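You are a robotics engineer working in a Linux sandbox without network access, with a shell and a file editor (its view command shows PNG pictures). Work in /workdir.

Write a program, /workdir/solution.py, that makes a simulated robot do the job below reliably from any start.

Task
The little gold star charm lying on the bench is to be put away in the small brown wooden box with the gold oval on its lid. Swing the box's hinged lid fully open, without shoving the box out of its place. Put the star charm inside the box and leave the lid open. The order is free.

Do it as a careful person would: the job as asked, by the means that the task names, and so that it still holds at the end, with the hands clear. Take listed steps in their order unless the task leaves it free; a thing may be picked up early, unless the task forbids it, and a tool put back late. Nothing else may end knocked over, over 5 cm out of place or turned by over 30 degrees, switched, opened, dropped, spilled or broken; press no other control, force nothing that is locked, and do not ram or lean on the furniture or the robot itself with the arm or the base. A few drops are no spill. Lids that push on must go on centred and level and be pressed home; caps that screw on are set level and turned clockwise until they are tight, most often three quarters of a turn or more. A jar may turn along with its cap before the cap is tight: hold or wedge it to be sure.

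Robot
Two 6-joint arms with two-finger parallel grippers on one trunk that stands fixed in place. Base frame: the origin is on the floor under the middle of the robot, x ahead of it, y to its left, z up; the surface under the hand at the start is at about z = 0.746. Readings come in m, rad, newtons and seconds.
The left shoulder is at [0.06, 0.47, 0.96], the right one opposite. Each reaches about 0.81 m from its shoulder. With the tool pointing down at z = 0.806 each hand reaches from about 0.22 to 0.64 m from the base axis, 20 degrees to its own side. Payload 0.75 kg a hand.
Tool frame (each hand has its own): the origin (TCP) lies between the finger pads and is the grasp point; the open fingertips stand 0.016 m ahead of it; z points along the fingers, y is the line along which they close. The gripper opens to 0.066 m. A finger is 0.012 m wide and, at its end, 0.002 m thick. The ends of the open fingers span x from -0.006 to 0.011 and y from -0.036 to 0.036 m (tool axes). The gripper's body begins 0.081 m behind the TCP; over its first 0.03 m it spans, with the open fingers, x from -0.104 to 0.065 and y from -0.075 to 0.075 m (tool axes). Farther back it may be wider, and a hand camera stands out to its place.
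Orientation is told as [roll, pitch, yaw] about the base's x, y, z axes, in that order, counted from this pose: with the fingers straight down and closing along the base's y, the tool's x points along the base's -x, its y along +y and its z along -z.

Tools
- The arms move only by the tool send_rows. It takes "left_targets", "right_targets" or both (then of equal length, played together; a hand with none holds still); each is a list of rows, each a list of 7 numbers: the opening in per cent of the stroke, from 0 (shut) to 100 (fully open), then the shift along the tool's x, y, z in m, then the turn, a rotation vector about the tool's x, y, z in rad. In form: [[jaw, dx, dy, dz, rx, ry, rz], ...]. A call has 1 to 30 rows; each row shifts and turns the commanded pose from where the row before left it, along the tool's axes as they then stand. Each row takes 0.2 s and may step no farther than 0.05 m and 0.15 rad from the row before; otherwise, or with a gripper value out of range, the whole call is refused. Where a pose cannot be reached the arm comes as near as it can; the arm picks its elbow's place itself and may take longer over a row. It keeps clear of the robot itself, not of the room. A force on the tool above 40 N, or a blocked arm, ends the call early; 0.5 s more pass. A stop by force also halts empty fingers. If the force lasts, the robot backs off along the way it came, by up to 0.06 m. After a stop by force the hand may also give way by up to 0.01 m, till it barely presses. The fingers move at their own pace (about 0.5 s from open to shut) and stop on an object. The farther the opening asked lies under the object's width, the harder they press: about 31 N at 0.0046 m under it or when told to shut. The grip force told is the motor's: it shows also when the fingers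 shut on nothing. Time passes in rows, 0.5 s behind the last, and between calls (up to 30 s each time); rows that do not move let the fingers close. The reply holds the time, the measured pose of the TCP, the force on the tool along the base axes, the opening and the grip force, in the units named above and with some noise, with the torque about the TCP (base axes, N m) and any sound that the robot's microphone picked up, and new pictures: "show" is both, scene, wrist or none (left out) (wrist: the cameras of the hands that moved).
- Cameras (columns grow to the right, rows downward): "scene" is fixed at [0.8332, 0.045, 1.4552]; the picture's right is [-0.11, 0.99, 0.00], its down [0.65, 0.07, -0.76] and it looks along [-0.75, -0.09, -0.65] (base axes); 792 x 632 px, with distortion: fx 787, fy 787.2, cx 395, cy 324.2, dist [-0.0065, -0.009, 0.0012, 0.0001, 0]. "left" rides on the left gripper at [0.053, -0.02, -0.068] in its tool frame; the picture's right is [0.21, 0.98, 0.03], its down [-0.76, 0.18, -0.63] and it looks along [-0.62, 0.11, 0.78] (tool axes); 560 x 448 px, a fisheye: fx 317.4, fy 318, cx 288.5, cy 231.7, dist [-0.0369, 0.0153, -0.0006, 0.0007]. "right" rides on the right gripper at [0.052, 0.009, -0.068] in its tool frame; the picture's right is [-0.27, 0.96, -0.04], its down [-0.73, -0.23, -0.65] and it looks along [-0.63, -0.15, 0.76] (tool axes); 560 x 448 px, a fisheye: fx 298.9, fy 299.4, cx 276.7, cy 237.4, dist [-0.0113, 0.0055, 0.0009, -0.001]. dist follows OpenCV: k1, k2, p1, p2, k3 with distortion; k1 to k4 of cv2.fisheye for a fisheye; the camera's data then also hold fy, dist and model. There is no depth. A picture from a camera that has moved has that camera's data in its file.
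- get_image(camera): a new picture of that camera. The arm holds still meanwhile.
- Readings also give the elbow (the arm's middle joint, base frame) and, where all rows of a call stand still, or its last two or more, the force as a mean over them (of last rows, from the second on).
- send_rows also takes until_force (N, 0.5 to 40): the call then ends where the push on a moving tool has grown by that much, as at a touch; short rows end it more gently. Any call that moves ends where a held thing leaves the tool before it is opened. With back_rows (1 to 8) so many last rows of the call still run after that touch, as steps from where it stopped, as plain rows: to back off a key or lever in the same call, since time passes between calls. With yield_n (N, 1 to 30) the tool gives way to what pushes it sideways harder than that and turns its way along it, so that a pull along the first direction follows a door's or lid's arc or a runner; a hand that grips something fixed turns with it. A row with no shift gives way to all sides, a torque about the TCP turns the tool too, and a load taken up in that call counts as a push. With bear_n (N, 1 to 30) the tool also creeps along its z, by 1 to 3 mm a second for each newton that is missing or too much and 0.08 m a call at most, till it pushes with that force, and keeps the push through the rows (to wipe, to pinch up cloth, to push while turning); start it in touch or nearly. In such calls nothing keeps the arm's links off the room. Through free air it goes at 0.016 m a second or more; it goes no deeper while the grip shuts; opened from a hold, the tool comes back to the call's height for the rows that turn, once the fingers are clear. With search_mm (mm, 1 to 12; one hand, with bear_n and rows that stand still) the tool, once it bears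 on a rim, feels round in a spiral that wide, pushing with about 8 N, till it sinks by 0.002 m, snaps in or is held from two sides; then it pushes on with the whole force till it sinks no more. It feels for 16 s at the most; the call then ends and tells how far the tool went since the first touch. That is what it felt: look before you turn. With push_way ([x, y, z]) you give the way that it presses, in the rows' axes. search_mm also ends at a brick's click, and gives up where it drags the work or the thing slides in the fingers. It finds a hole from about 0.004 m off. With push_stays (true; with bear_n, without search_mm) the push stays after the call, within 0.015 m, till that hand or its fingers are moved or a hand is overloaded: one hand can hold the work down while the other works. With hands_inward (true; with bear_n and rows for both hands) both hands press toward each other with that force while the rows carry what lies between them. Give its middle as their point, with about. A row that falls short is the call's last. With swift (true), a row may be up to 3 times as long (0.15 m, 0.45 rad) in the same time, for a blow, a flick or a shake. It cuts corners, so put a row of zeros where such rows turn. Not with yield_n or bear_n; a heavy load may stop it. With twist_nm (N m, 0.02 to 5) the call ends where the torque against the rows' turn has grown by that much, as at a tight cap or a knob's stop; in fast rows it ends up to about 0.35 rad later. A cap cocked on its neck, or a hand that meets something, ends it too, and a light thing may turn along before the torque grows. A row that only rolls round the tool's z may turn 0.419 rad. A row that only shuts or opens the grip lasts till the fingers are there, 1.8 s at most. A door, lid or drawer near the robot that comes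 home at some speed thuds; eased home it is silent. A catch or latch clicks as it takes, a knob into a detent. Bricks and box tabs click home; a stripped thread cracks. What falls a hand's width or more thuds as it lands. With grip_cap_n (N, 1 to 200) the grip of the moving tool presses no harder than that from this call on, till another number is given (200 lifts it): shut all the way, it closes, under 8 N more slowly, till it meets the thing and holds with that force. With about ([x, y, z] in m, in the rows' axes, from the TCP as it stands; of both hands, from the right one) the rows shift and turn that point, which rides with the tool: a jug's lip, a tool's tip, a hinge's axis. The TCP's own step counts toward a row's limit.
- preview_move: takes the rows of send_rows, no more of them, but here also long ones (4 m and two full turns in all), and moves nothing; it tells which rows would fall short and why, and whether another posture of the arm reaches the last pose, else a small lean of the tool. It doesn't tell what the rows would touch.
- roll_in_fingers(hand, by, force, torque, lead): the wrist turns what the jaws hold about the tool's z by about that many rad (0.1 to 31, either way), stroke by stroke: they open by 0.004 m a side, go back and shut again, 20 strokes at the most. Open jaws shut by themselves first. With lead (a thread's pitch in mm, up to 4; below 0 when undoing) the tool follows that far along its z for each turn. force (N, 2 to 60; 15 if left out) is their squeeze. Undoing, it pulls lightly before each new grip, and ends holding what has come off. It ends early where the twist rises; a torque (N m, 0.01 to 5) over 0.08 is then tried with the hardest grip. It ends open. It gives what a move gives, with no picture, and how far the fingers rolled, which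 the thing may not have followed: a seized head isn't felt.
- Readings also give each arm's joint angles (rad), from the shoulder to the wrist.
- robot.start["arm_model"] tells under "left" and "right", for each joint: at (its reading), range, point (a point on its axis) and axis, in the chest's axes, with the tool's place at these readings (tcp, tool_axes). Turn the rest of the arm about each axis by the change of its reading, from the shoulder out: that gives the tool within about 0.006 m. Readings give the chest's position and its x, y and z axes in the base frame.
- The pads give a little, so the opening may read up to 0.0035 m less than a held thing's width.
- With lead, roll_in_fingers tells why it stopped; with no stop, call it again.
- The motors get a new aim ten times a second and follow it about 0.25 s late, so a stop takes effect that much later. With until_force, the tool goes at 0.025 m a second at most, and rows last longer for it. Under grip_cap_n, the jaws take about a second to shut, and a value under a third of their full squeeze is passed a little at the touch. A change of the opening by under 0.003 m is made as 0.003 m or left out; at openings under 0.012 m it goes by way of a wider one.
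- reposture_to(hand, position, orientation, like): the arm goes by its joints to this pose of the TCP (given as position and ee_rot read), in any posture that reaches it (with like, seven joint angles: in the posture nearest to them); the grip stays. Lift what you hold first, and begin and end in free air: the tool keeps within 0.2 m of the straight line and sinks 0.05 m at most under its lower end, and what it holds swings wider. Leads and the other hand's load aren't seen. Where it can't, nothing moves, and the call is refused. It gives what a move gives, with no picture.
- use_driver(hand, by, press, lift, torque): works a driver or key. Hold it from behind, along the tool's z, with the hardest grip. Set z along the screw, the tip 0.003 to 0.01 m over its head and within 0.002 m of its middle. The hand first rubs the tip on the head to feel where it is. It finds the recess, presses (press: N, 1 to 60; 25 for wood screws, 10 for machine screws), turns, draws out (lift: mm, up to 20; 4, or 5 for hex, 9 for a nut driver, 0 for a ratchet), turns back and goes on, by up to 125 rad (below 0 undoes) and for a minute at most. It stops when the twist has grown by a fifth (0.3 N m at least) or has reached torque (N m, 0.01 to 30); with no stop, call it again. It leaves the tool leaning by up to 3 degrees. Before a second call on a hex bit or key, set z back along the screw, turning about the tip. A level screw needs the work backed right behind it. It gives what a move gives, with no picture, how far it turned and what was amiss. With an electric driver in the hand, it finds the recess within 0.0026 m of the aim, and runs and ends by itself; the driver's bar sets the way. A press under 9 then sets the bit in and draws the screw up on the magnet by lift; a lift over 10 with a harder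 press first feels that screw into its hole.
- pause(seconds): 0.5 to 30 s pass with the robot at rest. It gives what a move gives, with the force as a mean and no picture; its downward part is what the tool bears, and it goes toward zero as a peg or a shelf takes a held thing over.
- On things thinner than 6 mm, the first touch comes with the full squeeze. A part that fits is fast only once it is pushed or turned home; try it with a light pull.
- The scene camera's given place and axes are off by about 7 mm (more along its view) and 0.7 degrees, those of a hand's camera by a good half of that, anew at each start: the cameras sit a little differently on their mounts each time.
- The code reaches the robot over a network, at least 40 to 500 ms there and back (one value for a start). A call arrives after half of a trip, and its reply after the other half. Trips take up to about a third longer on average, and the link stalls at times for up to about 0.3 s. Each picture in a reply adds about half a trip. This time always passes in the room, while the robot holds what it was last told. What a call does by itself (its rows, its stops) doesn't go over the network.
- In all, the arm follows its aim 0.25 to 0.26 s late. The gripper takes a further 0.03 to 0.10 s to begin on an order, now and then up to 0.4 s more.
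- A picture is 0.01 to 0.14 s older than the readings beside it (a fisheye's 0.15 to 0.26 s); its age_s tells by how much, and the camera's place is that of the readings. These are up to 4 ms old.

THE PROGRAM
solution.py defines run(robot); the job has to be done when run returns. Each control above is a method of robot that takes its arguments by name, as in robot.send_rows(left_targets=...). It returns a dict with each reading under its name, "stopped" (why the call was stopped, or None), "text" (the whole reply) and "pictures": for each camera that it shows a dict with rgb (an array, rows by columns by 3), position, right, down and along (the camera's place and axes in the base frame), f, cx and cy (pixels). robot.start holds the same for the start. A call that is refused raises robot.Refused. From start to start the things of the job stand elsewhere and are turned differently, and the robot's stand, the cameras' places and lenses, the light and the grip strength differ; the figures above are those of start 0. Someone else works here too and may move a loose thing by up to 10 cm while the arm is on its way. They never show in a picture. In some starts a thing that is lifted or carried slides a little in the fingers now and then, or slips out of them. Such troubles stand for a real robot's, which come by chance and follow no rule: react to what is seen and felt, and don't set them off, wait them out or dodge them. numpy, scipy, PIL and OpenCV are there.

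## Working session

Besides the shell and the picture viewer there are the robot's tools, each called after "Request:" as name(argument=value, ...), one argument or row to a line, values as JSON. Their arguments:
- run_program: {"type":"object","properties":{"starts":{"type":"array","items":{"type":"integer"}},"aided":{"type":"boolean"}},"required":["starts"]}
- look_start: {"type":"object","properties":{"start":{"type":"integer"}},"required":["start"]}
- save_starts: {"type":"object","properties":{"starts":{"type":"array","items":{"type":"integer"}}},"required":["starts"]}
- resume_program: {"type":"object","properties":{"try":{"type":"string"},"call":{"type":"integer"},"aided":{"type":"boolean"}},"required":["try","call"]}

Start 0 reads:
clock: 0.0
left_position: [0.2925, 0.2005, 1.1273]
left_ee_rot: [0.01, 0.007, -0.002]
left_force: [-0.4, -0.4, -0.7]
left_wrist_torque: [-0.01, 0.06, -0.02]
left_width: 0.066
left_grasp_force: 0.1
left_joint angles: [0.859, 0.023, 0.0, 1.318, 0.0, 1.813, 0.857]
left_elbow: [0.1031, 0.4199, 1.2592]
right_position: [0.2837, -0.0594, 1.0512]
right_ee_rot: [-0.014, 0.005, 0.0]
right_force: [-1.1, -0.2, 0.5]
right_wrist_torque: [0.02, 0.03, -0.01]
right_width: 0.066
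right_grasp_force: 0.1
right_joint angles: [1.073, 0.405, 0.0, 1.038, -0.002, 1.714, 1.072]
right_elbow: [0.1429, -0.3179, 1.2118]
chest position: [0.0001, -0.0001, 0.9599]
chest axes: [[1.0, 0.0004, 0.0], [-0.0004, 1.0, 0.0], [0.0, 0.0, 1.0]]
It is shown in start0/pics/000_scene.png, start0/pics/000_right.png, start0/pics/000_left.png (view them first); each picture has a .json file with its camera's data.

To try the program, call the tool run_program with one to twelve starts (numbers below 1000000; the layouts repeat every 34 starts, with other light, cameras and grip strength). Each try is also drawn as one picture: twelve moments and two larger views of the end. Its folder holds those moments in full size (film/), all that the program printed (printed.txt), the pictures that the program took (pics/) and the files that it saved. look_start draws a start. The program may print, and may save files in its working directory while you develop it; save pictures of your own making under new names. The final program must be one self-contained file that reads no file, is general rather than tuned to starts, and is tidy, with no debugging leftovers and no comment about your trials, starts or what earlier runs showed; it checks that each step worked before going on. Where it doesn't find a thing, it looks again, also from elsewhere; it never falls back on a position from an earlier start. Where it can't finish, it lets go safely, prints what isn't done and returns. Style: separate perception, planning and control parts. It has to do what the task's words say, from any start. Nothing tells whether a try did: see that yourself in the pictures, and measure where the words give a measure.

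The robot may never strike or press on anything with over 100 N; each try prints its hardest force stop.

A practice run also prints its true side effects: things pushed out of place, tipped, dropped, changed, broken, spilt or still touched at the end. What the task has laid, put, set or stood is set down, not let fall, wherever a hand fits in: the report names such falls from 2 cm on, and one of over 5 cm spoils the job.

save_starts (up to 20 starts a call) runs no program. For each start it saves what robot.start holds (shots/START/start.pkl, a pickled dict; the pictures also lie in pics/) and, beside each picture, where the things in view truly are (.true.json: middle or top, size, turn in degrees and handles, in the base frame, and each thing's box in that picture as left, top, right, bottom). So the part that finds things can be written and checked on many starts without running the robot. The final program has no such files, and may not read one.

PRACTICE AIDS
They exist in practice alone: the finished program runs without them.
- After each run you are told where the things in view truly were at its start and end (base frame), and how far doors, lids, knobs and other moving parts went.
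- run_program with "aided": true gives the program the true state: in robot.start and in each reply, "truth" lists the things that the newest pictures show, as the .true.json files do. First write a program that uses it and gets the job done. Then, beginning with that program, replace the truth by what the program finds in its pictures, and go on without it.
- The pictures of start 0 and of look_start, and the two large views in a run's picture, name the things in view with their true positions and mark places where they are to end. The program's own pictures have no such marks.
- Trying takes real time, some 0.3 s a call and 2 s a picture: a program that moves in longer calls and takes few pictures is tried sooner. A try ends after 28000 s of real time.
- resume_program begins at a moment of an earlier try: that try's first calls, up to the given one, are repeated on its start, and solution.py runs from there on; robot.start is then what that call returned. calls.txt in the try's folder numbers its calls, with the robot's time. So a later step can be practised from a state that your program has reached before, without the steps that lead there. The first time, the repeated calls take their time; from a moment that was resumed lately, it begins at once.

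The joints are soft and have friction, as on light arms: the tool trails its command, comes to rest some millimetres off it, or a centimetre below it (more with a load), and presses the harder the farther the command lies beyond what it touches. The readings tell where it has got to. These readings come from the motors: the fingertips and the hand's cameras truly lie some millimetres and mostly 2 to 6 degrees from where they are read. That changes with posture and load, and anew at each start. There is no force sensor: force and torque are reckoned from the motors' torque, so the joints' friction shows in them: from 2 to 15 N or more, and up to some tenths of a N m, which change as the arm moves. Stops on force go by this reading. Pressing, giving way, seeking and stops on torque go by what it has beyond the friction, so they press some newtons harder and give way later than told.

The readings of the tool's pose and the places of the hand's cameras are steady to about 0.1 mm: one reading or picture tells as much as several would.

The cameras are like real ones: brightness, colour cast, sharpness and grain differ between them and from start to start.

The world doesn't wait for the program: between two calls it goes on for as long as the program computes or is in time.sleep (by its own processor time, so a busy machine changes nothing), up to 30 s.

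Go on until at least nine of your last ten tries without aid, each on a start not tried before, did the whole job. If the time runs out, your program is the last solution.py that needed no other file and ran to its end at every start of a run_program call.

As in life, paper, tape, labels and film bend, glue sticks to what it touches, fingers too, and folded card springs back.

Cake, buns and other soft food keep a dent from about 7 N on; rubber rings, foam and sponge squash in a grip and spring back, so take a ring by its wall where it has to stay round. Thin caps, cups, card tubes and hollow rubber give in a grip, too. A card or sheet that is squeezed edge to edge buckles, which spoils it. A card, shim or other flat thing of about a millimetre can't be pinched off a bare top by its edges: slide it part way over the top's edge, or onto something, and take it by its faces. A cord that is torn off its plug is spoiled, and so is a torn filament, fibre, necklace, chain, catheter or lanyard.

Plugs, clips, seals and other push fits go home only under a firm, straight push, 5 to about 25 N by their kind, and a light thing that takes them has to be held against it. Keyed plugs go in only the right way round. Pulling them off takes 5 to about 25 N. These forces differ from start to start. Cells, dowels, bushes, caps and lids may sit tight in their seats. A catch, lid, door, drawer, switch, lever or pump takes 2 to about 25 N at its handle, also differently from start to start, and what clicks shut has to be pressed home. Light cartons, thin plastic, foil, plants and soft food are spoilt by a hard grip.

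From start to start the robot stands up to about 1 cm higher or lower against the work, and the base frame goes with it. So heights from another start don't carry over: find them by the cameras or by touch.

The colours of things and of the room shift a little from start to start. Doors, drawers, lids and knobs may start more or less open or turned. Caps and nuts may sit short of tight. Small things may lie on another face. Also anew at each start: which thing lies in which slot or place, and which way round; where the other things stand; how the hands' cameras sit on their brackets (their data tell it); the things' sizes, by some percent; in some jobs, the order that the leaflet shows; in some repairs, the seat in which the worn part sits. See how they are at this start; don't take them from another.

View /workdir/start0/pics/000_scene.png

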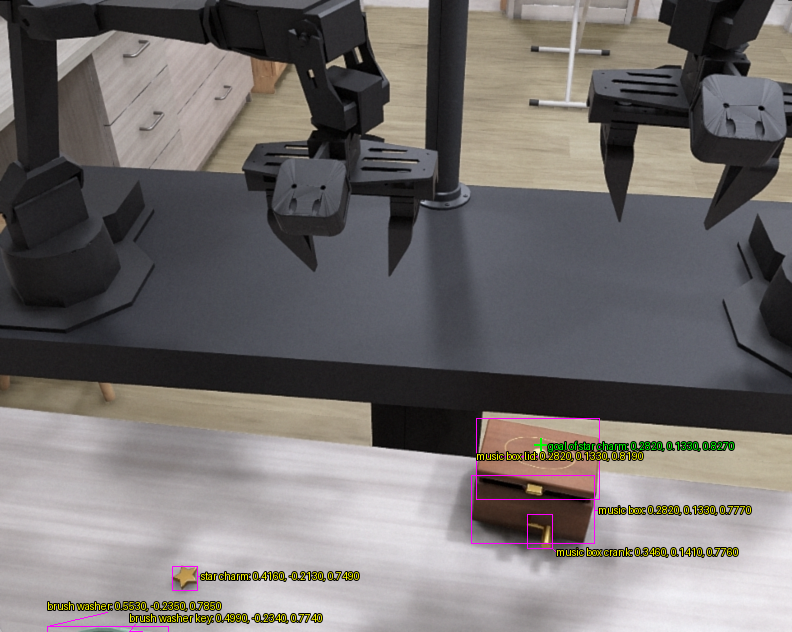

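View /workdir/start0/pics/000_right.png

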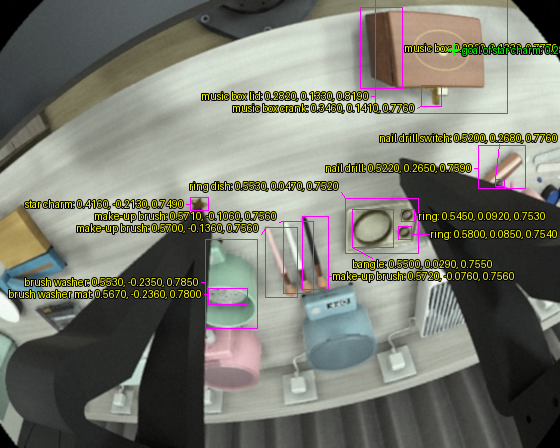

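View /workdir/start0/pics/000_left.png

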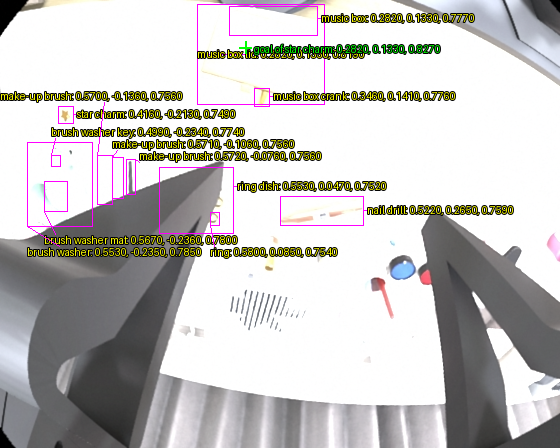

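```bash
cd /workdir; ls -laR . | head -50; for f in start0/pics/*.json; do echo $f; cat $f; echo; done; nproc; free -g; python3 -V; pip list 2>/dev/null
```

```text
.:
total 16
drwxr-xr-x  4 agent agent 4096 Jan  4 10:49 .
drwxr-xr-x 22 root  root  4096 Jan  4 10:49 ..
drwxr-xr-x  2 agent agent 4096 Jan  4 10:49 pics
drwxr-xr-x  3 agent agent 4096 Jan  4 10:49 start0

./pics:
total 8
drwxr-xr-x 2 agent agent 4096 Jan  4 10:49 .
drwxr-xr-x 4 agent agent 4096 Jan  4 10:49 ..

./start0:
total 12
drwxr-xr-x 3 agent agent 4096 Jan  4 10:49 .
drwxr-xr-x 4 agent agent 4096 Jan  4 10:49 ..
drwxr-xr-x 2 agent agent 4096 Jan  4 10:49 pics

./start0/pics:
total 1228
drwxr-xr-x 2 agent agent   4096 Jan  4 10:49 .
drwxr-xr-x 3 agent agent   4096 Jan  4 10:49 ..
-rw-r--r-- 1 agent agent    276 Jan  1  1970 000_left.json
-rw-r--r-- 1 agent agent 238323 Jan  1  1970 000_left.png
-rw-r--r-- 1 agent agent    276 Jan  1  1970 000_right.json
-rw-r--r-- 1 agent agent 355503 Jan  1  1970 000_right.png
-rw-r--r-- 1 agent agent    275 Jan  1  1970 000_scene.json
-rw-r--r-- 1 agent agent 635022 Jan  1  1970 000_scene.png
start0/pics/000_left.json
{"position": [0.2402, 0.1796, 1.1957], "right": [-0.2059, 0.9784, -0.0191], "down": [0.7626, 0.1727, 0.6234], "along": [0.6133, 0.1138, -0.7816], "f": 317.4, "cx": 288.5, "cy": 231.7, "fy": 318.0, "dist": [-0.0369, 0.0153, -0.0006, 0.0007], "model": "fisheye", "age_s": 0.176}
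start0/pics/000_right.json
{"position": [0.2331, -0.0495, 1.1195], "right": [0.2689, 0.9629, 0.0236], "down": [0.7278, -0.2192, 0.6497], "along": [0.6308, -0.1576, -0.7598], "f": 298.9, "cx": 276.7, "cy": 237.4, "fy": 299.4, "dist": [-0.0113, 0.0055, 0.0009, -0.001], "model": "fisheye", "age_s": 0.152}
start0/pics/000_scene.json
{"position": [0.8332, 0.045, 1.4552], "right": [-0.1142, 0.9935, 0.0], "down": [0.6481, 0.0745, -0.7579], "along": [-0.7529, -0.0865, -0.6524], "f": 787.0, "cx": 395.0, "cy": 324.2, "fy": 787.2, "dist": [-0.0065, -0.009, 0.0012, 0.0001, 0], "model": "radial", "age_s": 0.063}
2
               total        used        free      shared  buff/cache   available
Mem:               3           0           3           0           0           3
Swap:              0           0           0
Python 3.13.15
```

Request:
save_starts(
  starts=[0,1,2,3,4,5,6,7,8,9,10,11,12,13,14,15,16,17,18,19],
)

```text
shots/0: start.pkl, pics/000_scene.true.json, pics/000_right.true.json, pics/000_left.true.json
shots/1: start.pkl, pics/000_scene.true.json, pics/000_right.true.json, pics/000_left.true.json
shots/2: start.pkl, pics/000_scene.true.json, pics/000_right.true.json, pics/000_left.true.json
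shots/3: start.pkl, pics/000_scene.true.json, pics/000_right.true.json, pics/000_left.true.json
shots/4: start.pkl, pics/000_scene.true.json, pics/000_right.true.json, pics/000_left.true.json
shots/5: start.pkl, pics/000_scene.true.json, pics/000_right.true.json, pics/000_left.true.json
shots/6: start.pkl, pics/000_scene.true.json, pics/000_right.true.json, pics/000_left.true.json
shots/7: start.pkl, pics/000_scene.true.json, pics/000_right.true.json, pics/000_left.true.json
shots/8: start.pkl, pics/000_scene.true.json, pics/000_right.true.json, pics/000_left.true.json
shots/9: start.pkl, pics/000_scene.true.json, pics/000_right.true.json, pics/000_left.true.json
shots/10: start.pkl, pics/000_scene.true.json, pics/000_right.true.json, pics/000_left.true.json
shots/11: start.pkl, pics/000_scene.true.json, pics/000_right.true.json, pics/000_left.true.json
shots/12: start.pkl, pics/000_scene.true.json, pics/000_right.true.json, pics/000_left.true.json
shots/13: start.pkl, pics/000_scene.true.json, pics/000_right.true.json, pics/000_left.true.json
shots/14: start.pkl, pics/000_scene.true.json, pics/000_right.true.json, pics/000_left.true.json
shots/15: start.pkl, pics/000_scene.true.json, pics/000_right.true.json, pics/000_left.true.json
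shots/16: start.pkl, pics/000_scene.true.json, pics/000_right.true.json, pics/000_left.true.json
shots/17: start.pkl, pics/000_scene.true.json, pics/000_right.true.json, pics/000_left.true.json
shots/18: start.pkl, pics/000_scene.true.json, pics/000_right.true.json, pics/000_left.true.json
shots/19: start.pkl, pics/000_scene.true.json, pics/000_right.true.json, pics/000_left.true.json
```

```bash
cd /workdir; ls -R shots | head -30; ls pics | head; python3 -c "
import numpy, scipy, cv2, PIL; print(numpy.__version__, scipy.__version__, cv2.__version__, PIL.__version__)"; python3 -c "import matplotlib"; python3 -c "import sklearn"; python3 -c "import torch"
```

```text
shots:
0
1
10
11
12
13
14
15
16
17
18
19
2
3
4
5
6
7
8
9

shots/0:
pics
start.pkl

shots/0/pics:
000_left.json
000_left.png
000_left.true.json
2.3.5 1.16.1 4.12.0 12.3.0Traceback (most recent call last):
  File "<string>", line 1, in <module>
    import matplotlib
ModuleNotFoundError: No module named 'matplotlib'
Traceback (most recent call last):
  File "<string>", line 1, in <module>
    import sklearn
ModuleNotFoundError: No module named 'sklearn'
Traceback (most recent call last):
  File "<string>", line 1, in <module>
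    import torch
ModuleNotFoundError: No module named 'torch'
```

```bash
cd /workdir; cat shots/0/pics/000_scene.true.json; echo; cat shots/0/pics/000_right.true.json; echo; python3 -c "
import pickle
d=pickle.load(open('shots/0/start.pkl','rb'))
for k,v in d.items():
    if k=='pictures':
        for c,p in v.items(): print(c,{a:(b if a!='rgb' else b.shape) for a,b in p.items()})
    else: print(k,repr(v))
"
```

```text
{"time_s": 0.0, "things": [{"name": "music box lid", "centre": [0.282, 0.133, 0.819], "handles": [[0.332, 0.126, 0.823]], "moves": "turns", "axis": [-0.14, -0.99, 0.0], "pivot": [0.24, 0.139, 0.81], "now": 6.6, "shut_open": [0.0, 100.0], "box": [476, 418, 599, 499]}, {"name": "star charm", "centre": [0.416, -0.213, 0.749], "size": [0.025, 0.027, 0.006], "yaw": -110.0, "tilt": 0, "foot_top_z": [0.746, 0.752], "box": [172, 566, 197, 590]}, {"name": "music box", "centre": [0.282, 0.133, 0.777], "size": [0.12, 0.085, 0.062], "yaw": 82.0, "tilt": 0, "foot_top_z": [0.746, 0.808], "box": [471, 475, 594, 543]}, {"name": "music box crank", "centre": [0.346, 0.141, 0.776], "handles": [[0.351, 0.143, 0.776]], "moves": "turns", "axis": [-0.99, 0.14, 0.0], "pivot": [0.327, 0.127, 0.776], "now": 0.5, "shut_open": [0.0, 360.0], "box": [527, 514, 552, 548]}, {"name": "brush washer key", "centre": [0.499, -0.234, 0.774], "handles": [[0.499, -0.234, 0.776]], "moves": "slides", "axis": [0.0, 0.0, -1.0], "now": -0.0, "shut_open": [0.0, 0.002], "box": [129, 631, 142, 641]}, {"name": "bangle", "centre": [0.55, 0.029, 0.755], "size": [0.068, 0.068, 0.009], "yaw": -101.0, "tilt": 0, "foot_top_z": [0.75, 0.759]}, {"name": "ring dish", "centre": [0.553, 0.047, 0.752], "size": [0.128, 0.088, 0.012], "yaw": -101.0, "tilt": 0, "foot_top_z": [0.746, 0.758]}, {"name": "nail drill switch",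 "centre": [0.52, 0.268, 0.776], "handles": [[0.52, 0.268, 0.779]], "moves": "slides", "axis": [0.47, -0.88, -0.02], "now": 0.0, "shut_open": [0.0, 0.008]}, {"name": "ring", "centre": [0.545, 0.092, 0.753], "size": [0.021, 0.021, 0.006], "yaw": -101.0, "tilt": 0, "foot_top_z": [0.75, 0.756]}, {"name": "make-up brush", "centre": [0.572, -0.076, 0.756], "size": [0.16, 0.02, 0.02], "yaw": -2.0, "tilt": 0, "foot_top_z": [0.746, 0.767]}, {"name": "make-up brush", "centre": [0.571, -0.106, 0.756], "size": [0.16, 0.02, 0.02], "yaw": -2.0, "tilt": 0, "foot_top_z": [0.746, 0.767]}, {"name": "brush washer mat", "centre": [0.567, -0.236, 0.78], "moves": "turns", "axis": [0.0, 0.0, 1.0], "pivot": [0.567, -0.236, 0.778], "now": -0.0, "shut_open": [0.0, 360.0]}, {"name": "brush washer", "centre": [0.553, -0.235, 0.785], "size": [0.108, 0.136, 0.077], "yaw": -92.0, "tilt": 0, "foot_top_z": [0.746, 0.823], "box": [47, 626, 168, 650]}, {"name": "make-up brush", "centre": [0.57, -0.136, 0.756], "size": [0.16, 0.02, 0.02], "yaw": -2.0, "tilt": 0, "foot_top_z": [0.746, 0.767]}, {"name": "nail drill", "centre": [0.522, 0.265, 0.759], "size": [0.14, 0.026, 0.026], "yaw": -62.0, "tilt": 1, "foot_top_z": [0.745, 0.773]}, {"name": "ring", "centre": [0.58, 0.085, 0.754], "size": [0.022, 0.022, 0.007], "yaw": -101.0, "tilt": 0, "foot_top_z": [0.75, 0.757]}]}
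{"time_s": 0.0, "things": [{"name": "music box lid", "centre": [0.282, 0.133, 0.819], "handles": [[0.332, 0.126, 0.823]], "moves": "turns", "axis": [-0.14, -0.99, 0.0], "pivot": [0.24, 0.139, 0.81], "now": 6.6, "shut_open": [0.0, 100.0], "box": [375, -9, 507, 113]}, {"name": "star charm", "centre": [0.416, -0.213, 0.749], "size": [0.025, 0.027, 0.006], "yaw": -110.0, "tilt": 0, "foot_top_z": [0.746, 0.752], "box": [190, 197, 208, 210]}, {"name": "music box", "centre": [0.282, 0.133, 0.777], "size": [0.12, 0.085, 0.062], "yaw": 82.0, "tilt": 0, "foot_top_z": [0.746, 0.808], "box": [360, 7, 402, 88]}, {"name": "music box crank", "centre": [0.346, 0.141, 0.776], "handles": [[0.351, 0.143, 0.776]], "moves": "turns", "axis": [-0.99, 0.14, 0.0], "pivot": [0.327, 0.127, 0.776], "now": 0.5, "shut_open": [0.0, 360.0], "box": [421, 85, 441, 106]}, {"name": "brush washer key", "centre": [0.499, -0.234, 0.774], "handles": [[0.499, -0.234, 0.776]], "moves": "slides", "axis": [0.0, 0.0, -1.0], "now": -0.0, "shut_open": [0.0, 0.002]}, {"name": "bangle", "centre": [0.55, 0.029, 0.755], "size": [0.068, 0.068, 0.009], "yaw": -101.0, "tilt": 0, "foot_top_z": [0.75, 0.759], "box": [352, 209, 393, 247]}, {"name": "ring dish", "centre": [0.553, 0.047, 0.752], "size": [0.128, 0.088, 0.012], "yaw": -101.0, "tilt": 0, "foot_top_z": [0.746, 0.758], "box": [345, 198, 418, 253]}, {"name": "nail drill switch", "centre": [0.52, 0.268, 0.776], "handles": [[0.52, 0.268, 0.779]], "moves": "slides", "axis": [0.47, -0.88, -0.02], "now": 0.0, "shut_open": [0.0, 0.008], "box": [495, 179, 504, 186]}, {"name": "ring", "centre": [0.545, 0.092, 0.753], "size": [0.021, 0.021, 0.006], "yaw": -101.0, "tilt": 0, "foot_top_z": [0.75, 0.756], "box": [401, 209, 414, 221]}, {"name": "make-up brush", "centre": [0.572, -0.076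, 0.756], "size": [0.16, 0.02, 0.02], "yaw": -2.0, "tilt": 0, "foot_top_z": [0.746, 0.767], "box": [302, 216, 328, 289]}, {"name": "make-up brush", "centre": [0.571, -0.106, 0.756], "size": [0.16, 0.02, 0.02], "yaw": -2.0, "tilt": 0, "foot_top_z": [0.746, 0.767], "box": [283, 221, 313, 293]}, {"name": "brush washer mat", "centre": [0.567, -0.236, 0.78], "moves": "turns", "axis": [0.0, 0.0, 1.0], "pivot": [0.567, -0.236, 0.778], "now": -0.0, "shut_open": [0.0, 360.0], "box": [208, 288, 247, 304]}, {"name": "brush washer", "centre": [0.553, -0.235, 0.785], "size": [0.108, 0.136, 0.077], "yaw": -92.0, "tilt": 0, "foot_top_z": [0.746, 0.823], "box": [205, 239, 257, 328]}, {"name": "make-up brush", "centre": [0.57, -0.136, 0.756], "size": [0.16, 0.02, 0.02], "yaw": -2.0, "tilt": 0, "foot_top_z": [0.746, 0.767], "box": [265, 227, 297, 297]}, {"name": "nail drill", "centre": [0.522, 0.265, 0.759], "size": [0.14, 0.026, 0.026], "yaw": -62.0, "tilt": 1, "foot_top_z": [0.745, 0.773], "box": [478, 145, 525, 188]}, {"name": "ring", "centre": [0.58, 0.085, 0.754], "size": [0.022, 0.022, 0.007], "yaw": -101.0, "tilt": 0, "foot_top_z": [0.75, 0.757], "box": [398, 226, 411, 239]}]}
stopped None
text 'clock: 0.0\nleft_position: [0.2925, 0.2005, 1.1273]\nleft_ee_rot: [0.01, 0.007, -0.002]\nleft_force: [-0.4, -0.4, -0.7]\nleft_wrist_torque: [-0.01, 0.06, -0.02]\nleft_width: 0.066\nleft_grasp_force: 0.1\nleft_joint angles: [0.859, 0.023, 0.0, 1.318, 0.0, 1.813, 0.857]\nleft_elbow: [0.1031, 0.4199, 1.2592]\nright_position: [0.2837, -0.0594, 1.0512]\nright_ee_rot: [-0.014, 0.005, 0.0]\nright_force: [-1.1, -0.2, 0.5]\nright_wrist_torque: [0.02, 0.03, -0.01]\nright_width: 0.066\nright_grasp_force: 0.1\nright_joint angles: [1.073, 0.405, 0.0, 1.038, -0.002, 1.714, 1.072]\nright_elbow: [0.1429, -0.3179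, 1.2118]\nchest position: [0.0001, -0.0001, 0.9599]\nchest axes: [[1.0, 0.0004, 0.0], [-0.0004, 1.0, 0.0], [0.0, 0.0, 1.0]]'
clock 0.0
left_position [0.2925, 0.2005, 1.1273]
left_ee_rot [0.01, 0.007, -0.002]
left_force [-0.4, -0.4, -0.7]
left_wrist_torque [-0.01, 0.06, -0.02]
left_width 0.066
left_grasp_force 0.1
left_joint angles [0.859, 0.023, 0.0, 1.318, 0.0, 1.813, 0.857]
left_elbow [0.1031, 0.4199, 1.2592]
right_position [0.2837, -0.0594, 1.0512]
right_ee_rot [-0.014, 0.005, 0.0]
right_force [-1.1, -0.2, 0.5]
right_wrist_torque [0.02, 0.03, -0.01]
right_width 0.066
right_grasp_force 0.1
right_joint angles [1.073, 0.405, 0.0, 1.038, -0.002, 1.714, 1.072]
right_elbow [0.1429, -0.3179, 1.2118]
chest position [0.0001, -0.0001, 0.9599]
chest axes [[1.0, 0.0004, 0.0], [-0.0004, 1.0, 0.0], [0.0, 0.0, 1.0]]
scene {'position': array([0.8332, 0.045 , 1.4552]), 'right': array([-0.1142,  0.9935,  0.    ]), 'down': array([ 0.6481,  0.0745, -0.7579]), 'along': array([-0.7529, -0.0865, -0.6524]), 'f': 787.0, 'cx': 395.0, 'cy': 324.2, 'fy': 787.2, 'dist': array([-0.0065, -0.009 ,  0.0012,  0.0001,  0.    ]), 'model': 'radial', 'age_s': 0.063, 'rgb': (632, 792, 3)}
right {'position': array([ 0.2331, -0.0495,  1.1195]), 'right': array([0.2689, 0.9629, 0.0236]), 'down': array([ 0.7278, -0.2192,  0.6497]), 'along': array([ 0.6308, -0.1576, -0.7598]), 'f': 298.9, 'cx': 276.7, 'cy': 237.4, 'fy': 299.4, 'dist': array([-0.0113,  0.0055,  0.0009, -0.001 ]), 'model': 'fisheye', 'age_s': 0.152, 'rgb': (448, 560, 3)}
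left {'position': array([0.2402, 0.1796, 1.1957]), 'right': array([-0.2059,  0.9784, -0.0191]), 'down': array([0.7626, 0.1727, 0.6234]), 'along': array([ 0.6133,  0.1138, -0.7816]), 'f': 317.4, 'cx': 288.5, 'cy': 231.7, 'fy': 318.0, 'dist': array([-0.0369,  0.0153, -0.0006,  0.0007]), 'model': 'fisheye', 'age_s': 0.176, 'rgb': (448, 560, 3)}
arm_model {'left': {'at': [0.85957, 0.02321, 0.00017, 1.31737, -0.00087, 1.81357, 0.85713], 'range': [[-3.05433, 3.05433], [-1.81514, 1.22173], [0.0, 0.0], [0.03491, 3.10669], [-3.05433, 3.05433], [-1.8326, 2.19911], [-3.05433, 3.05433]], 'point': [[0.06, 0.47, -0.0481], [0.06, 0.47, 0.0], [0.06, 0.47, 0.0], [0.1034, 0.4196, 0.2985], [0.2305, 0.2721, 0.3442], [0.2941, 0.1984, 0.367], [0.2933, 0.1994, 0.2622]], 'axis': [[0.0, 0.0, -1.0], [0.7575, 0.6528, 0.0], [0.0, 0.0, 0.0], [0.7575, 0.6528, 0.0], [-0.6356, 0.7375, -0.2281], [0.7574, 0.6529, 0.0008], [0.0076, -0.01, 0.9999]], 'slides': [False, False, False, False, False, False, False], 'tcp': [0.2926, 0.2004, 0.1673], 'tool_axes': [[-1.0, 0.0013, 0.0068], [0.0014, 0.9999, 0.01], [-0.0068, 0.01, -0.9999]]}, 'right': {'at': [1.0725, 0.40457, 0.0, 1.0376, -0.00192, 1.71356, 1.07111], 'range': [[-3.05433, 3.05433], [-1.81514, 1.22173], [0.0, 0.0], [0.03491, 3.10669], [-3.05433, 3.05433], [-1.8326, 2.19911], [-3.05433, 3.05433]], 'point': [[0.06, -0.47, -0.048], [0.06, -0.47, 0.0], [0.06, -0.47, 0.0], [0.1426, -0.3182, 0.2523], [0.2374, -0.1439, 0.278], [0.2848, -0.0568, 0.2908], [0.2842, -0.0582, 0.1861]], 'axis': [[0.0, 0.0, 1.0], [-0.8784, 0.4779, 0.0], [0.0, 0.0, 0.0], [-0.8784, 0.4779, 0.0], [0.4739, 0.8712, 0.1282], [-0.8783, 0.4781, -0.0019], [-0.0052, -0.0134, -0.9999]], 'slides': [False, False, False, False, False, False, False], 'tcp': [0.2838, -0.0595, 0.0911], 'tool_axes': [[-1.0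, -0.0003, 0.0044], [-0.0004, 0.9999, -0.0134], [-0.0044, -0.0134, -0.9999]]}}
```

```bash
cd /workdir; mkdir -p dev view; cat > dev/montage.py <<'E'
import cv2,sys,numpy as np
def montage(ims,cols,w=None):
    if w: ims=[cv2.resize(i,(w,int(i.shape[0]*w/i.shape[1])),interpolation=cv2.INTER_AREA) for i in ims]
    h=max(i.shape[0] for i in ims); W=max(i.shape[1] for i in ims)
    rows=(len(ims)+cols-1)//cols
    out=np.zeros((rows*h,cols*W,3),np.uint8)
    for k,i in enumerate(ims):
        out[(k//cols)*h:(k//cols)*h+i.shape[0],(k%cols)*W:(k%cols)*W+i.shape[1]]=i
    return out
def lab(i,t):
    i=i.copy(); cv2.putText(i,str(t),(5,25),0,0.8,(0,0,255),2); return i
if __name__=='__main__':
    for cam in ['scene','left','right']:
        ims=[lab(cv2.imread(f'shots/{s}/pics/000_{cam}.png'),s) for s in range(20)]
        cv2.imwrite(f'view/all_{cam}.png',montage(ims,5,400))
E
python3 dev/montage.py
python3 -c "
import json
for s in range(20):
    T={}
    for c in ['scene','left','right']:
        d=json.load(open(f'shots/{s}/pics/000_{c}.true.json'))
        for t in (d if isinstance(d,list) else d.get('things',[])):
            T.setdefault(t['name'],t)
    print(s)
    for n,t in T.items():
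        if 'music' in n or 'star' in n: print('   ',{k:v for k,v in t.items() if k!='box'})
"
```

```text
0
    {'name': 'music box lid', 'centre': [0.282, 0.133, 0.819], 'handles': [[0.332, 0.126, 0.823]], 'moves': 'turns', 'axis': [-0.14, -0.99, 0.0], 'pivot': [0.24, 0.139, 0.81], 'now': 6.6, 'shut_open': [0.0, 100.0]}
    {'name': 'star charm', 'centre': [0.416, -0.213, 0.749], 'size': [0.025, 0.027, 0.006], 'yaw': -110.0, 'tilt': 0, 'foot_top_z': [0.746, 0.752]}
    {'name': 'music box', 'centre': [0.282, 0.133, 0.777], 'size': [0.12, 0.085, 0.062], 'yaw': 82.0, 'tilt': 0, 'foot_top_z': [0.746, 0.808]}
    {'name': 'music box crank', 'centre': [0.346, 0.141, 0.776], 'handles': [[0.351, 0.143, 0.776]], 'moves': 'turns', 'axis': [-0.99, 0.14, 0.0], 'pivot': [0.327, 0.127, 0.776], 'now': 0.5, 'shut_open': [0.0, 360.0]}
1
    {'name': 'music box lid', 'centre': [0.329, 0.004, 0.822], 'handles': [[0.379, 0.012, 0.82]], 'moves': 'turns', 'axis': [0.15, -0.99, 0.0], 'pivot': [0.287, -0.002, 0.818], 'now': -0.0, 'shut_open': [0.0, 100.0]}
    {'name': 'star charm', 'centre': [0.398, -0.161, 0.757], 'size': [0.025, 0.027, 0.006], 'yaw': 63.0, 'tilt': 0, 'foot_top_z': [0.754, 0.76]}
    {'name': 'music box', 'centre': [0.329, 0.004, 0.785], 'size': [0.12, 0.085, 0.062], 'yaw': 98.0, 'tilt': 0, 'foot_top_z': [0.754, 0.816]}
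    {'name': 'music box crank', 'centre': [0.388, 0.03, 0.784], 'handles': [[0.392, 0.034, 0.784]], 'moves': 'turns', 'axis': [-0.99, -0.15, 0.0], 'pivot': [0.373, 0.011, 0.784], 'now': 0.5, 'shut_open': [0.0, 360.0]}
2
    {'name': 'music box lid', 'centre': [0.349, -0.005, 0.819], 'handles': [[0.317, -0.044, 0.817]], 'moves': 'turns', 'axis': [-0.79, 0.62, 0.0], 'pivot': [0.375, 0.029, 0.815], 'now': -0.0, 'shut_open': [0.0, 100.0]}
    {'name': 'star charm', 'centre': [0.335, -0.085, 0.754], 'size': [0.025, 0.027, 0.006], 'yaw': -44.0, 'tilt': 0, 'foot_top_z': [0.751, 0.757]}
    {'name': 'music box', 'centre': [0.349, -0.004, 0.782], 'size': [0.12, 0.085, 0.062], 'yaw': -38.0, 'tilt': 0, 'foot_top_z': [0.751, 0.813]}
    {'name': 'music box crank', 'centre': [0.324, -0.064, 0.781], 'handles': [[0.323, -0.069, 0.781]], 'moves': 'turns', 'axis': [0.62, 0.79, 0.0], 'pivot': [0.321, -0.04, 0.781], 'now': 0.5, 'shut_open': [0.0, 360.0]}
3
    {'name': 'music box lid', 'centre': [0.303, 0.152, 0.822], 'handles': [[0.304, 0.203, 0.82]], 'moves': 'turns', 'axis': [1.0, -0.01, 0.0], 'pivot': [0.302, 0.109, 0.818], 'now': -0.0, 'shut_open': [0.0, 100.0]}
    {'name': 'star charm', 'centre': [0.348, -0.269, 0.757], 'size': [0.025, 0.027, 0.006], 'yaw': 166.0, 'tilt': 0, 'foot_top_z': [0.754, 0.76]}
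    {'name': 'music box', 'centre': [0.303, 0.152, 0.785], 'size': [0.12, 0.085, 0.062], 'yaw': 179.0, 'tilt': 0, 'foot_top_z': [0.754, 0.816]}
    {'name': 'music box crank', 'centre': [0.287, 0.214, 0.784], 'handles': [[0.284, 0.219, 0.784]], 'moves': 'turns', 'axis': [-0.01, -1.0, 0.0], 'pivot': [0.303, 0.197, 0.784], 'now': 0.5, 'shut_open': [0.0, 360.0]}
4
    {'name': 'music box lid', 'centre': [0.339, -0.028, 0.825], 'handles': [[0.388, -0.035, 0.834]], 'moves': 'turns', 'axis': [-0.14, -0.99, 0.0], 'pivot': [0.298, -0.022, 0.812], 'now': 12.0, 'shut_open': [0.0, 100.0]}
    {'name': 'star charm', 'centre': [0.276, -0.157, 0.751], 'size': [0.025, 0.027, 0.006], 'yaw': 132.0, 'tilt': 0, 'foot_top_z': [0.748, 0.754]}
    {'name': 'music box', 'centre': [0.34, -0.028, 0.779], 'size': [0.12, 0.085, 0.062], 'yaw': 82.0, 'tilt': 0, 'foot_top_z': [0.748, 0.81]}
    {'name': 'music box crank', 'centre': [0.404, -0.02, 0.778], 'handles': [[0.409, -0.018, 0.778]], 'moves': 'turns', 'axis': [-0.99, 0.14, 0.0], 'pivot': [0.385, -0.034, 0.778], 'now': 0.5, 'shut_open': [0.0, 360.0]}
5
    {'name': 'music box lid', 'centre': [0.363, 0.138, 0.826], 'handles': [[0.339, 0.096, 0.84]], 'moves': 'turns', 'axis': [-0.86, 0.5, 0.0], 'pivot': [0.383, 0.172, 0.809], 'now': 18.2, 'shut_open': [0.0, 100.0]}
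    {'name': 'star charm', 'centre': [0.292, -0.004, 0.748], 'size': [0.025, 0.027, 0.006], 'yaw': 129.0, 'tilt': 0, 'foot_top_z': [0.745, 0.751]}
    {'name': 'music box', 'centre': [0.362, 0.135, 0.776], 'size': [0.12, 0.085, 0.062], 'yaw': -30.0, 'tilt': 0, 'foot_top_z': [0.745, 0.807]}
    {'name': 'music box crank', 'centre': [0.345, 0.073, 0.775], 'handles': [[0.345, 0.067, 0.775]], 'moves': 'turns', 'axis': [0.5, 0.86, 0.0], 'pivot': [0.339, 0.096, 0.775], 'now': 0.5, 'shut_open': [0.0, 360.0]}
    {'name': 'music box swan', 'centre': [0.362, 0.135, 0.78], 'moves': 'turns', 'axis': [0.0, 0.0, 1.0], 'pivot': [0.35, 0.154, 0.775], 'now': 0.0, 'shut_open': [0.0, 360.0]}
6
    {'name': 'music box lid', 'centre': [0.317, 0.182, 0.815], 'handles': [[0.353, 0.146, 0.813]], 'moves': 'turns', 'axis': [-0.71, -0.71, 0.0], 'pivot': [0.287, 0.212, 0.811], 'now': -0.0, 'shut_open': [0.0, 100.0]}
    {'name': 'star charm', 'centre': [0.424, -0.153, 0.75], 'size': [0.025, 0.027, 0.006], 'yaw': -70.0, 'tilt': 0, 'foot_top_z': [0.747, 0.753]}
    {'name': 'music box', 'centre': [0.317, 0.182, 0.778], 'size': [0.12, 0.085, 0.062], 'yaw': 45.0, 'tilt': 0, 'foot_top_z': [0.747, 0.809]}
    {'name': 'music box crank', 'centre': [0.373, 0.15, 0.777], 'handles': [[0.378, 0.148, 0.777]], 'moves': 'turns', 'axis': [-0.71, 0.71, 0.0], 'pivot': [0.348, 0.15, 0.777], 'now': 0.5, 'shut_open': [0.0, 360.0]}
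7
    {'name': 'music box lid', 'centre': [0.373, 0.198, 0.824], 'handles': [[0.393, 0.153, 0.834]], 'moves': 'turns', 'axis': [-0.92, -0.4, 0.0], 'pivot': [0.356, 0.236, 0.811], 'now': 13.1, 'shut_open': [0.0, 100.0]}
    {'name': 'star charm', 'centre': [0.419, -0.145, 0.75], 'size': [0.025, 0.027, 0.006], 'yaw': -118.0, 'tilt': 0, 'foot_top_z': [0.747, 0.753]}
    {'name': 'music box', 'centre': [0.373, 0.197, 0.778], 'size': [0.12, 0.085, 0.062], 'yaw': 24.0, 'tilt': 0, 'foot_top_z': [0.747, 0.809]}
    {'name': 'music box crank', 'centre': [0.414, 0.147, 0.777], 'handles': [[0.418, 0.143, 0.777]], 'moves': 'turns', 'axis': [-0.4, 0.92, 0.0], 'pivot': [0.391, 0.156, 0.777], 'now': 0.5, 'shut_open': [0.0, 360.0]}
8
    {'name': 'music box lid', 'centre': [0.382, 0.213, 0.826], 'handles': [[0.391, 0.163, 0.833]], 'moves': 'turns', 'axis': [-0.98, -0.18, 0.0], 'pivot': [0.375, 0.254, 0.816], 'now': 9.1, 'shut_open': [0.0, 100.0]}
    {'name': 'star charm', 'centre': [0.368, -0.005, 0.755], 'size': [0.025, 0.027, 0.006], 'yaw': -41.0, 'tilt': 0, 'foot_top_z': [0.752, 0.758]}
    {'name': 'music box', 'centre': [0.382, 0.212, 0.783], 'size': [0.12, 0.085, 0.062], 'yaw': 10.0, 'tilt': 0, 'foot_top_z': [0.752, 0.814]}
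    {'name': 'music box crank', 'centre': [0.41, 0.154, 0.782], 'handles': [[0.414, 0.15, 0.782]], 'moves': 'turns', 'axis': [-0.18, 0.98, 0.0], 'pivot': [0.39, 0.168, 0.782], 'now': 0.5, 'shut_open': [0.0, 360.0]}
9
    {'name': 'music box lid', 'centre': [0.3, 0.078, 0.828], 'handles': [[0.251, 0.09, 0.833]], 'moves': 'turns', 'axis': [0.24, 0.97, 0.0], 'pivot': [0.341, 0.067, 0.819], 'now': 7.4, 'shut_open': [0.0, 100.0]}
    {'name': 'star charm', 'centre': [0.324, -0.109, 0.758], 'size': [0.025, 0.027, 0.006], 'yaw': -41.0, 'tilt': 0, 'foot_top_z': [0.755, 0.761]}
    {'name': 'music box', 'centre': [0.299, 0.078, 0.786], 'size': [0.12, 0.085, 0.062], 'yaw': -104.0, 'tilt': 0, 'foot_top_z': [0.755, 0.817]}
    {'name': 'music box swan', 'centre': [0.299, 0.078, 0.79], 'moves': 'turns', 'axis': [0.0, 0.0, 1.0], 'pivot': [0.314, 0.095, 0.785], 'now': 0.0, 'shut_open': [0.0, 360.0]}
    {'name': 'music box crank', 'centre': [0.235, 0.076, 0.785], 'handles': [[0.23, 0.075, 0.785]], 'moves': 'turns', 'axis': [0.97, -0.24, 0.0], 'pivot': [0.256, 0.089, 0.785], 'now': 0.5, 'shut_open': [0.0, 360.0]}
10
    {'name': 'music box lid', 'centre': [0.368, 0.142, 0.822], 'handles': [[0.321, 0.122, 0.82]], 'moves': 'turns', 'axis': [-0.38, 0.92, 0.0], 'pivot': [0.407, 0.158, 0.818], 'now': -0.0, 'shut_open': [0.0, 100.0]}
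    {'name': 'star charm', 'centre': [0.377, -0.09, 0.757], 'size': [0.025, 0.027, 0.006], 'yaw': 3.0, 'tilt': 0, 'foot_top_z': [0.754, 0.76]}
    {'name': 'music box', 'centre': [0.368, 0.142, 0.785], 'size': [0.12, 0.085, 0.062], 'yaw': -67.0, 'tilt': 0, 'foot_top_z': [0.754, 0.816]}
    {'name': 'music box crank', 'centre': [0.317, 0.102, 0.784], 'handles': [[0.314, 0.097, 0.784]], 'moves': 'turns', 'axis': [0.92, 0.38, 0.0], 'pivot': [0.326, 0.124, 0.784], 'now': 0.5, 'shut_open': [0.0, 360.0]}
11
    {'name': 'music box lid', 'centre': [0.302, -0.064, 0.828], 'handles': [[0.324, -0.021, 0.841]], 'moves': 'turns', 'axis': [0.89, -0.46, 0.0], 'pivot': [0.283, -0.1, 0.812], 'now': 17.3, 'shut_open': [0.0, 100.0]}
    {'name': 'star charm', 'centre': [0.234, -0.204, 0.751], 'size': [0.025, 0.027, 0.006], 'yaw': 62.0, 'tilt': 0, 'foot_top_z': [0.748, 0.754]}
    {'name': 'music box', 'centre': [0.303, -0.062, 0.779], 'size': [0.12, 0.085, 0.062], 'yaw': 153.0, 'tilt': 0, 'foot_top_z': [0.748, 0.81]}
    {'name': 'music box crank', 'centre': [0.316, 0.001, 0.778], 'handles': [[0.316, 0.007, 0.778]], 'moves': 'turns', 'axis': [-0.46, -0.89, 0.0], 'pivot': [0.324, -0.022, 0.778], 'now': 0.5, 'shut_open': [0.0, 360.0]}
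12
    {'name': 'music box lid', 'centre': [0.373, 0.126, 0.818], 'handles': [[0.358, 0.174, 0.825]], 'moves': 'turns', 'axis': [0.96, 0.28, 0.0], 'pivot': [0.384, 0.086, 0.807], 'now': 9.8, 'shut_open': [0.0, 100.0]}
    {'name': 'star charm', 'centre': [0.314, -0.077, 0.746], 'size': [0.025, 0.027, 0.006], 'yaw': -152.0, 'tilt': 0, 'foot_top_z': [0.743, 0.749]}
    {'name': 'music box', 'centre': [0.372, 0.126, 0.774], 'size': [0.12, 0.085, 0.062], 'yaw': -164.0, 'tilt': 0, 'foot_top_z': [0.743, 0.805]}
    {'name': 'music box crank', 'centre': [0.338, 0.181, 0.773], 'handles': [[0.334, 0.185, 0.773]], 'moves': 'turns', 'axis': [0.28, -0.96, 0.0], 'pivot': [0.36, 0.17, 0.773], 'now': 0.5, 'shut_open': [0.0, 360.0]}
13
    {'name': 'music box lid', 'centre': [0.387, -0.029, 0.822], 'handles': [[0.426, -0.06, 0.826]], 'moves': 'turns', 'axis': [-0.62, -0.79, 0.0], 'pivot': [0.354, -0.003, 0.813], 'now': 6.8, 'shut_open': [0.0, 100.0]}
    {'name': 'star charm', 'centre': [0.265, -0.168, 0.752], 'size': [0.025, 0.027, 0.006], 'yaw': 116.0, 'tilt': 0, 'foot_top_z': [0.749, 0.755]}
    {'name': 'music box', 'centre': [0.387, -0.029, 0.78], 'size': [0.12, 0.085, 0.062], 'yaw': 52.0, 'tilt': 0, 'foot_top_z': [0.749, 0.811]}
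    {'name': 'music box swan', 'centre': [0.387, -0.029, 0.784], 'moves': 'turns', 'axis': [0.0, 0.0, 1.0], 'pivot': [0.367, -0.039, 0.779], 'now': 0.0, 'shut_open': [0.0, 360.0]}
    {'name': 'music box crank', 'centre': [0.446, -0.054, 0.779], 'handles': [[0.452, -0.055, 0.779]], 'moves': 'turns', 'axis': [-0.79, 0.62, 0.0], 'pivot': [0.422, -0.057, 0.779], 'now': 0.5, 'shut_open': [0.0, 360.0]}
14
    {'name': 'music box lid', 'centre': [0.422, 0.0, 0.811], 'handles': [[0.459, 0.035, 0.809]], 'moves': 'turns', 'axis': [0.7, -0.72, 0.0], 'pivot': [0.391, -0.03, 0.807], 'now': -0.0, 'shut_open': [0.0, 100.0]}
    {'name': 'star charm', 'centre': [0.314, -0.091, 0.746], 'size': [0.025, 0.027, 0.006], 'yaw': -92.0, 'tilt': 0, 'foot_top_z': [0.743, 0.749]}
    {'name': 'music box', 'centre': [0.422, 0.0, 0.774], 'size': [0.12, 0.085, 0.062], 'yaw': 134.0, 'tilt': 0, 'foot_top_z': [0.743, 0.805]}
    {'name': 'music box crank', 'centre': [0.455, 0.055, 0.773], 'handles': [[0.456, 0.061, 0.773]], 'moves': 'turns', 'axis': [-0.72, -0.7, 0.0], 'pivot': [0.454, 0.031, 0.773], 'now': 0.5, 'shut_open': [0.0, 360.0]}
15
    {'name': 'music box lid', 'centre': [0.402, -0.022, 0.827], 'handles': [[0.408, -0.073, 0.825]], 'moves': 'turns', 'axis': [-0.99, -0.12, 0.0], 'pivot': [0.397, 0.02, 0.823], 'now': -0.0, 'shut_open': [0.0, 100.0]}
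    {'name': 'star charm', 'centre': [0.338, -0.234, 0.762], 'size': [0.025, 0.027, 0.006], 'yaw': 143.0, 'tilt': 0, 'foot_top_z': [0.759, 0.765]}
    {'name': 'music box', 'centre': [0.402, -0.022, 0.79], 'size': [0.12, 0.085, 0.062], 'yaw': 7.0, 'tilt': 0, 'foot_top_z': [0.759, 0.821]}
    {'name': 'music box crank', 'centre': [0.426, -0.082, 0.789], 'handles': [[0.43, -0.086, 0.789]], 'moves': 'turns', 'axis': [-0.12, 0.99, 0.0], 'pivot': [0.407, -0.067, 0.789], 'now': 0.5, 'shut_open': [0.0, 360.0]}
16
    {'name': 'music box lid', 'centre': [0.392, 0.1, 0.825], 'handles': [[0.348, 0.125, 0.831]], 'moves': 'turns', 'axis': [0.51, 0.86, 0.0], 'pivot': [0.427, 0.078, 0.814], 'now': 9.2, 'shut_open': [0.0, 100.0]}
    {'name': 'star charm', 'centre': [0.467, -0.082, 0.753], 'size': [0.025, 0.027, 0.006], 'yaw': 9.0, 'tilt': 0, 'foot_top_z': [0.75, 0.756]}
    {'name': 'music box', 'centre': [0.391, 0.1, 0.781], 'size': [0.12, 0.085, 0.062], 'yaw': -121.0, 'tilt': 0, 'foot_top_z': [0.75, 0.812]}
    {'name': 'music box crank', 'centre': [0.329, 0.117, 0.78], 'handles': [[0.323, 0.117, 0.78]], 'moves': 'turns', 'axis': [0.86, -0.51, 0.0], 'pivot': [0.352, 0.123, 0.78], 'now': 0.5, 'shut_open': [0.0, 360.0]}
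17
    {'name': 'music box lid', 'centre': [0.311, 0.096, 0.816], 'handles': [[0.351, 0.064, 0.814]], 'moves': 'turns', 'axis': [-0.62, -0.79, 0.0], 'pivot': [0.277, 0.122, 0.812], 'now': -0.0, 'shut_open': [0.0, 100.0]}
    {'name': 'star charm', 'centre': [0.322, -0.056, 0.751], 'size': [0.025, 0.027, 0.006], 'yaw': 149.0, 'tilt': 0, 'foot_top_z': [0.748, 0.754]}
    {'name': 'music box', 'centre': [0.311, 0.096, 0.779], 'size': [0.12, 0.085, 0.062], 'yaw': 52.0, 'tilt': 0, 'foot_top_z': [0.748, 0.81]}
    {'name': 'music box crank', 'centre': [0.37, 0.071, 0.778], 'handles': [[0.376, 0.07, 0.778]], 'moves': 'turns', 'axis': [-0.79, 0.62, 0.0], 'pivot': [0.346, 0.068, 0.778], 'now': 0.5, 'shut_open': [0.0, 360.0]}
18
    {'name': 'music box lid', 'centre': [0.299, 0.012, 0.83], 'handles': [[0.349, 0.012, 0.836]], 'moves': 'turns', 'axis': [0.02, -1.0, 0.0], 'pivot': [0.257, 0.011, 0.819], 'now': 9.3, 'shut_open': [0.0, 100.0]}
    {'name': 'star charm', 'centre': [0.303, -0.126, 0.758], 'size': [0.025, 0.027, 0.006], 'yaw': -156.0, 'tilt': 0, 'foot_top_z': [0.755, 0.761]}
    {'name': 'music box', 'centre': [0.3, 0.012, 0.786], 'size': [0.12, 0.085, 0.062], 'yaw': 91.0, 'tilt': 0, 'foot_top_z': [0.755, 0.817]}
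    {'name': 'music box crank', 'centre': [0.362, 0.03, 0.785], 'handles': [[0.367, 0.033, 0.785]], 'moves': 'turns', 'axis': [-1.0, -0.02, 0.0], 'pivot': [0.345, 0.012, 0.785], 'now': 0.5, 'shut_open': [0.0, 360.0]}
19
    {'name': 'music box lid', 'centre': [0.307, 0.155, 0.819], 'handles': [[0.295, 0.205, 0.818]], 'moves': 'turns', 'axis': [0.97, 0.24, 0.0], 'pivot': [0.317, 0.114, 0.816], 'now': -0.0, 'shut_open': [0.0, 100.0]}
    {'name': 'star charm', 'centre': [0.266, 0.054, 0.755], 'size': [0.025, 0.027, 0.006], 'yaw': 93.0, 'tilt': 0, 'foot_top_z': [0.752, 0.758]}
    {'name': 'music box', 'centre': [0.307, 0.155, 0.783], 'size': [0.12, 0.085, 0.062], 'yaw': -166.0, 'tilt': 0, 'foot_top_z': [0.752, 0.814]}
    {'name': 'music box crank', 'centre': [0.275, 0.211, 0.781], 'handles': [[0.271, 0.215, 0.781]], 'moves': 'turns', 'axis': [0.24, -0.97, 0.0], 'pivot': [0.296, 0.199, 0.782], 'now': 0.5, 'shut_open': [0.0, 360.0]}
```

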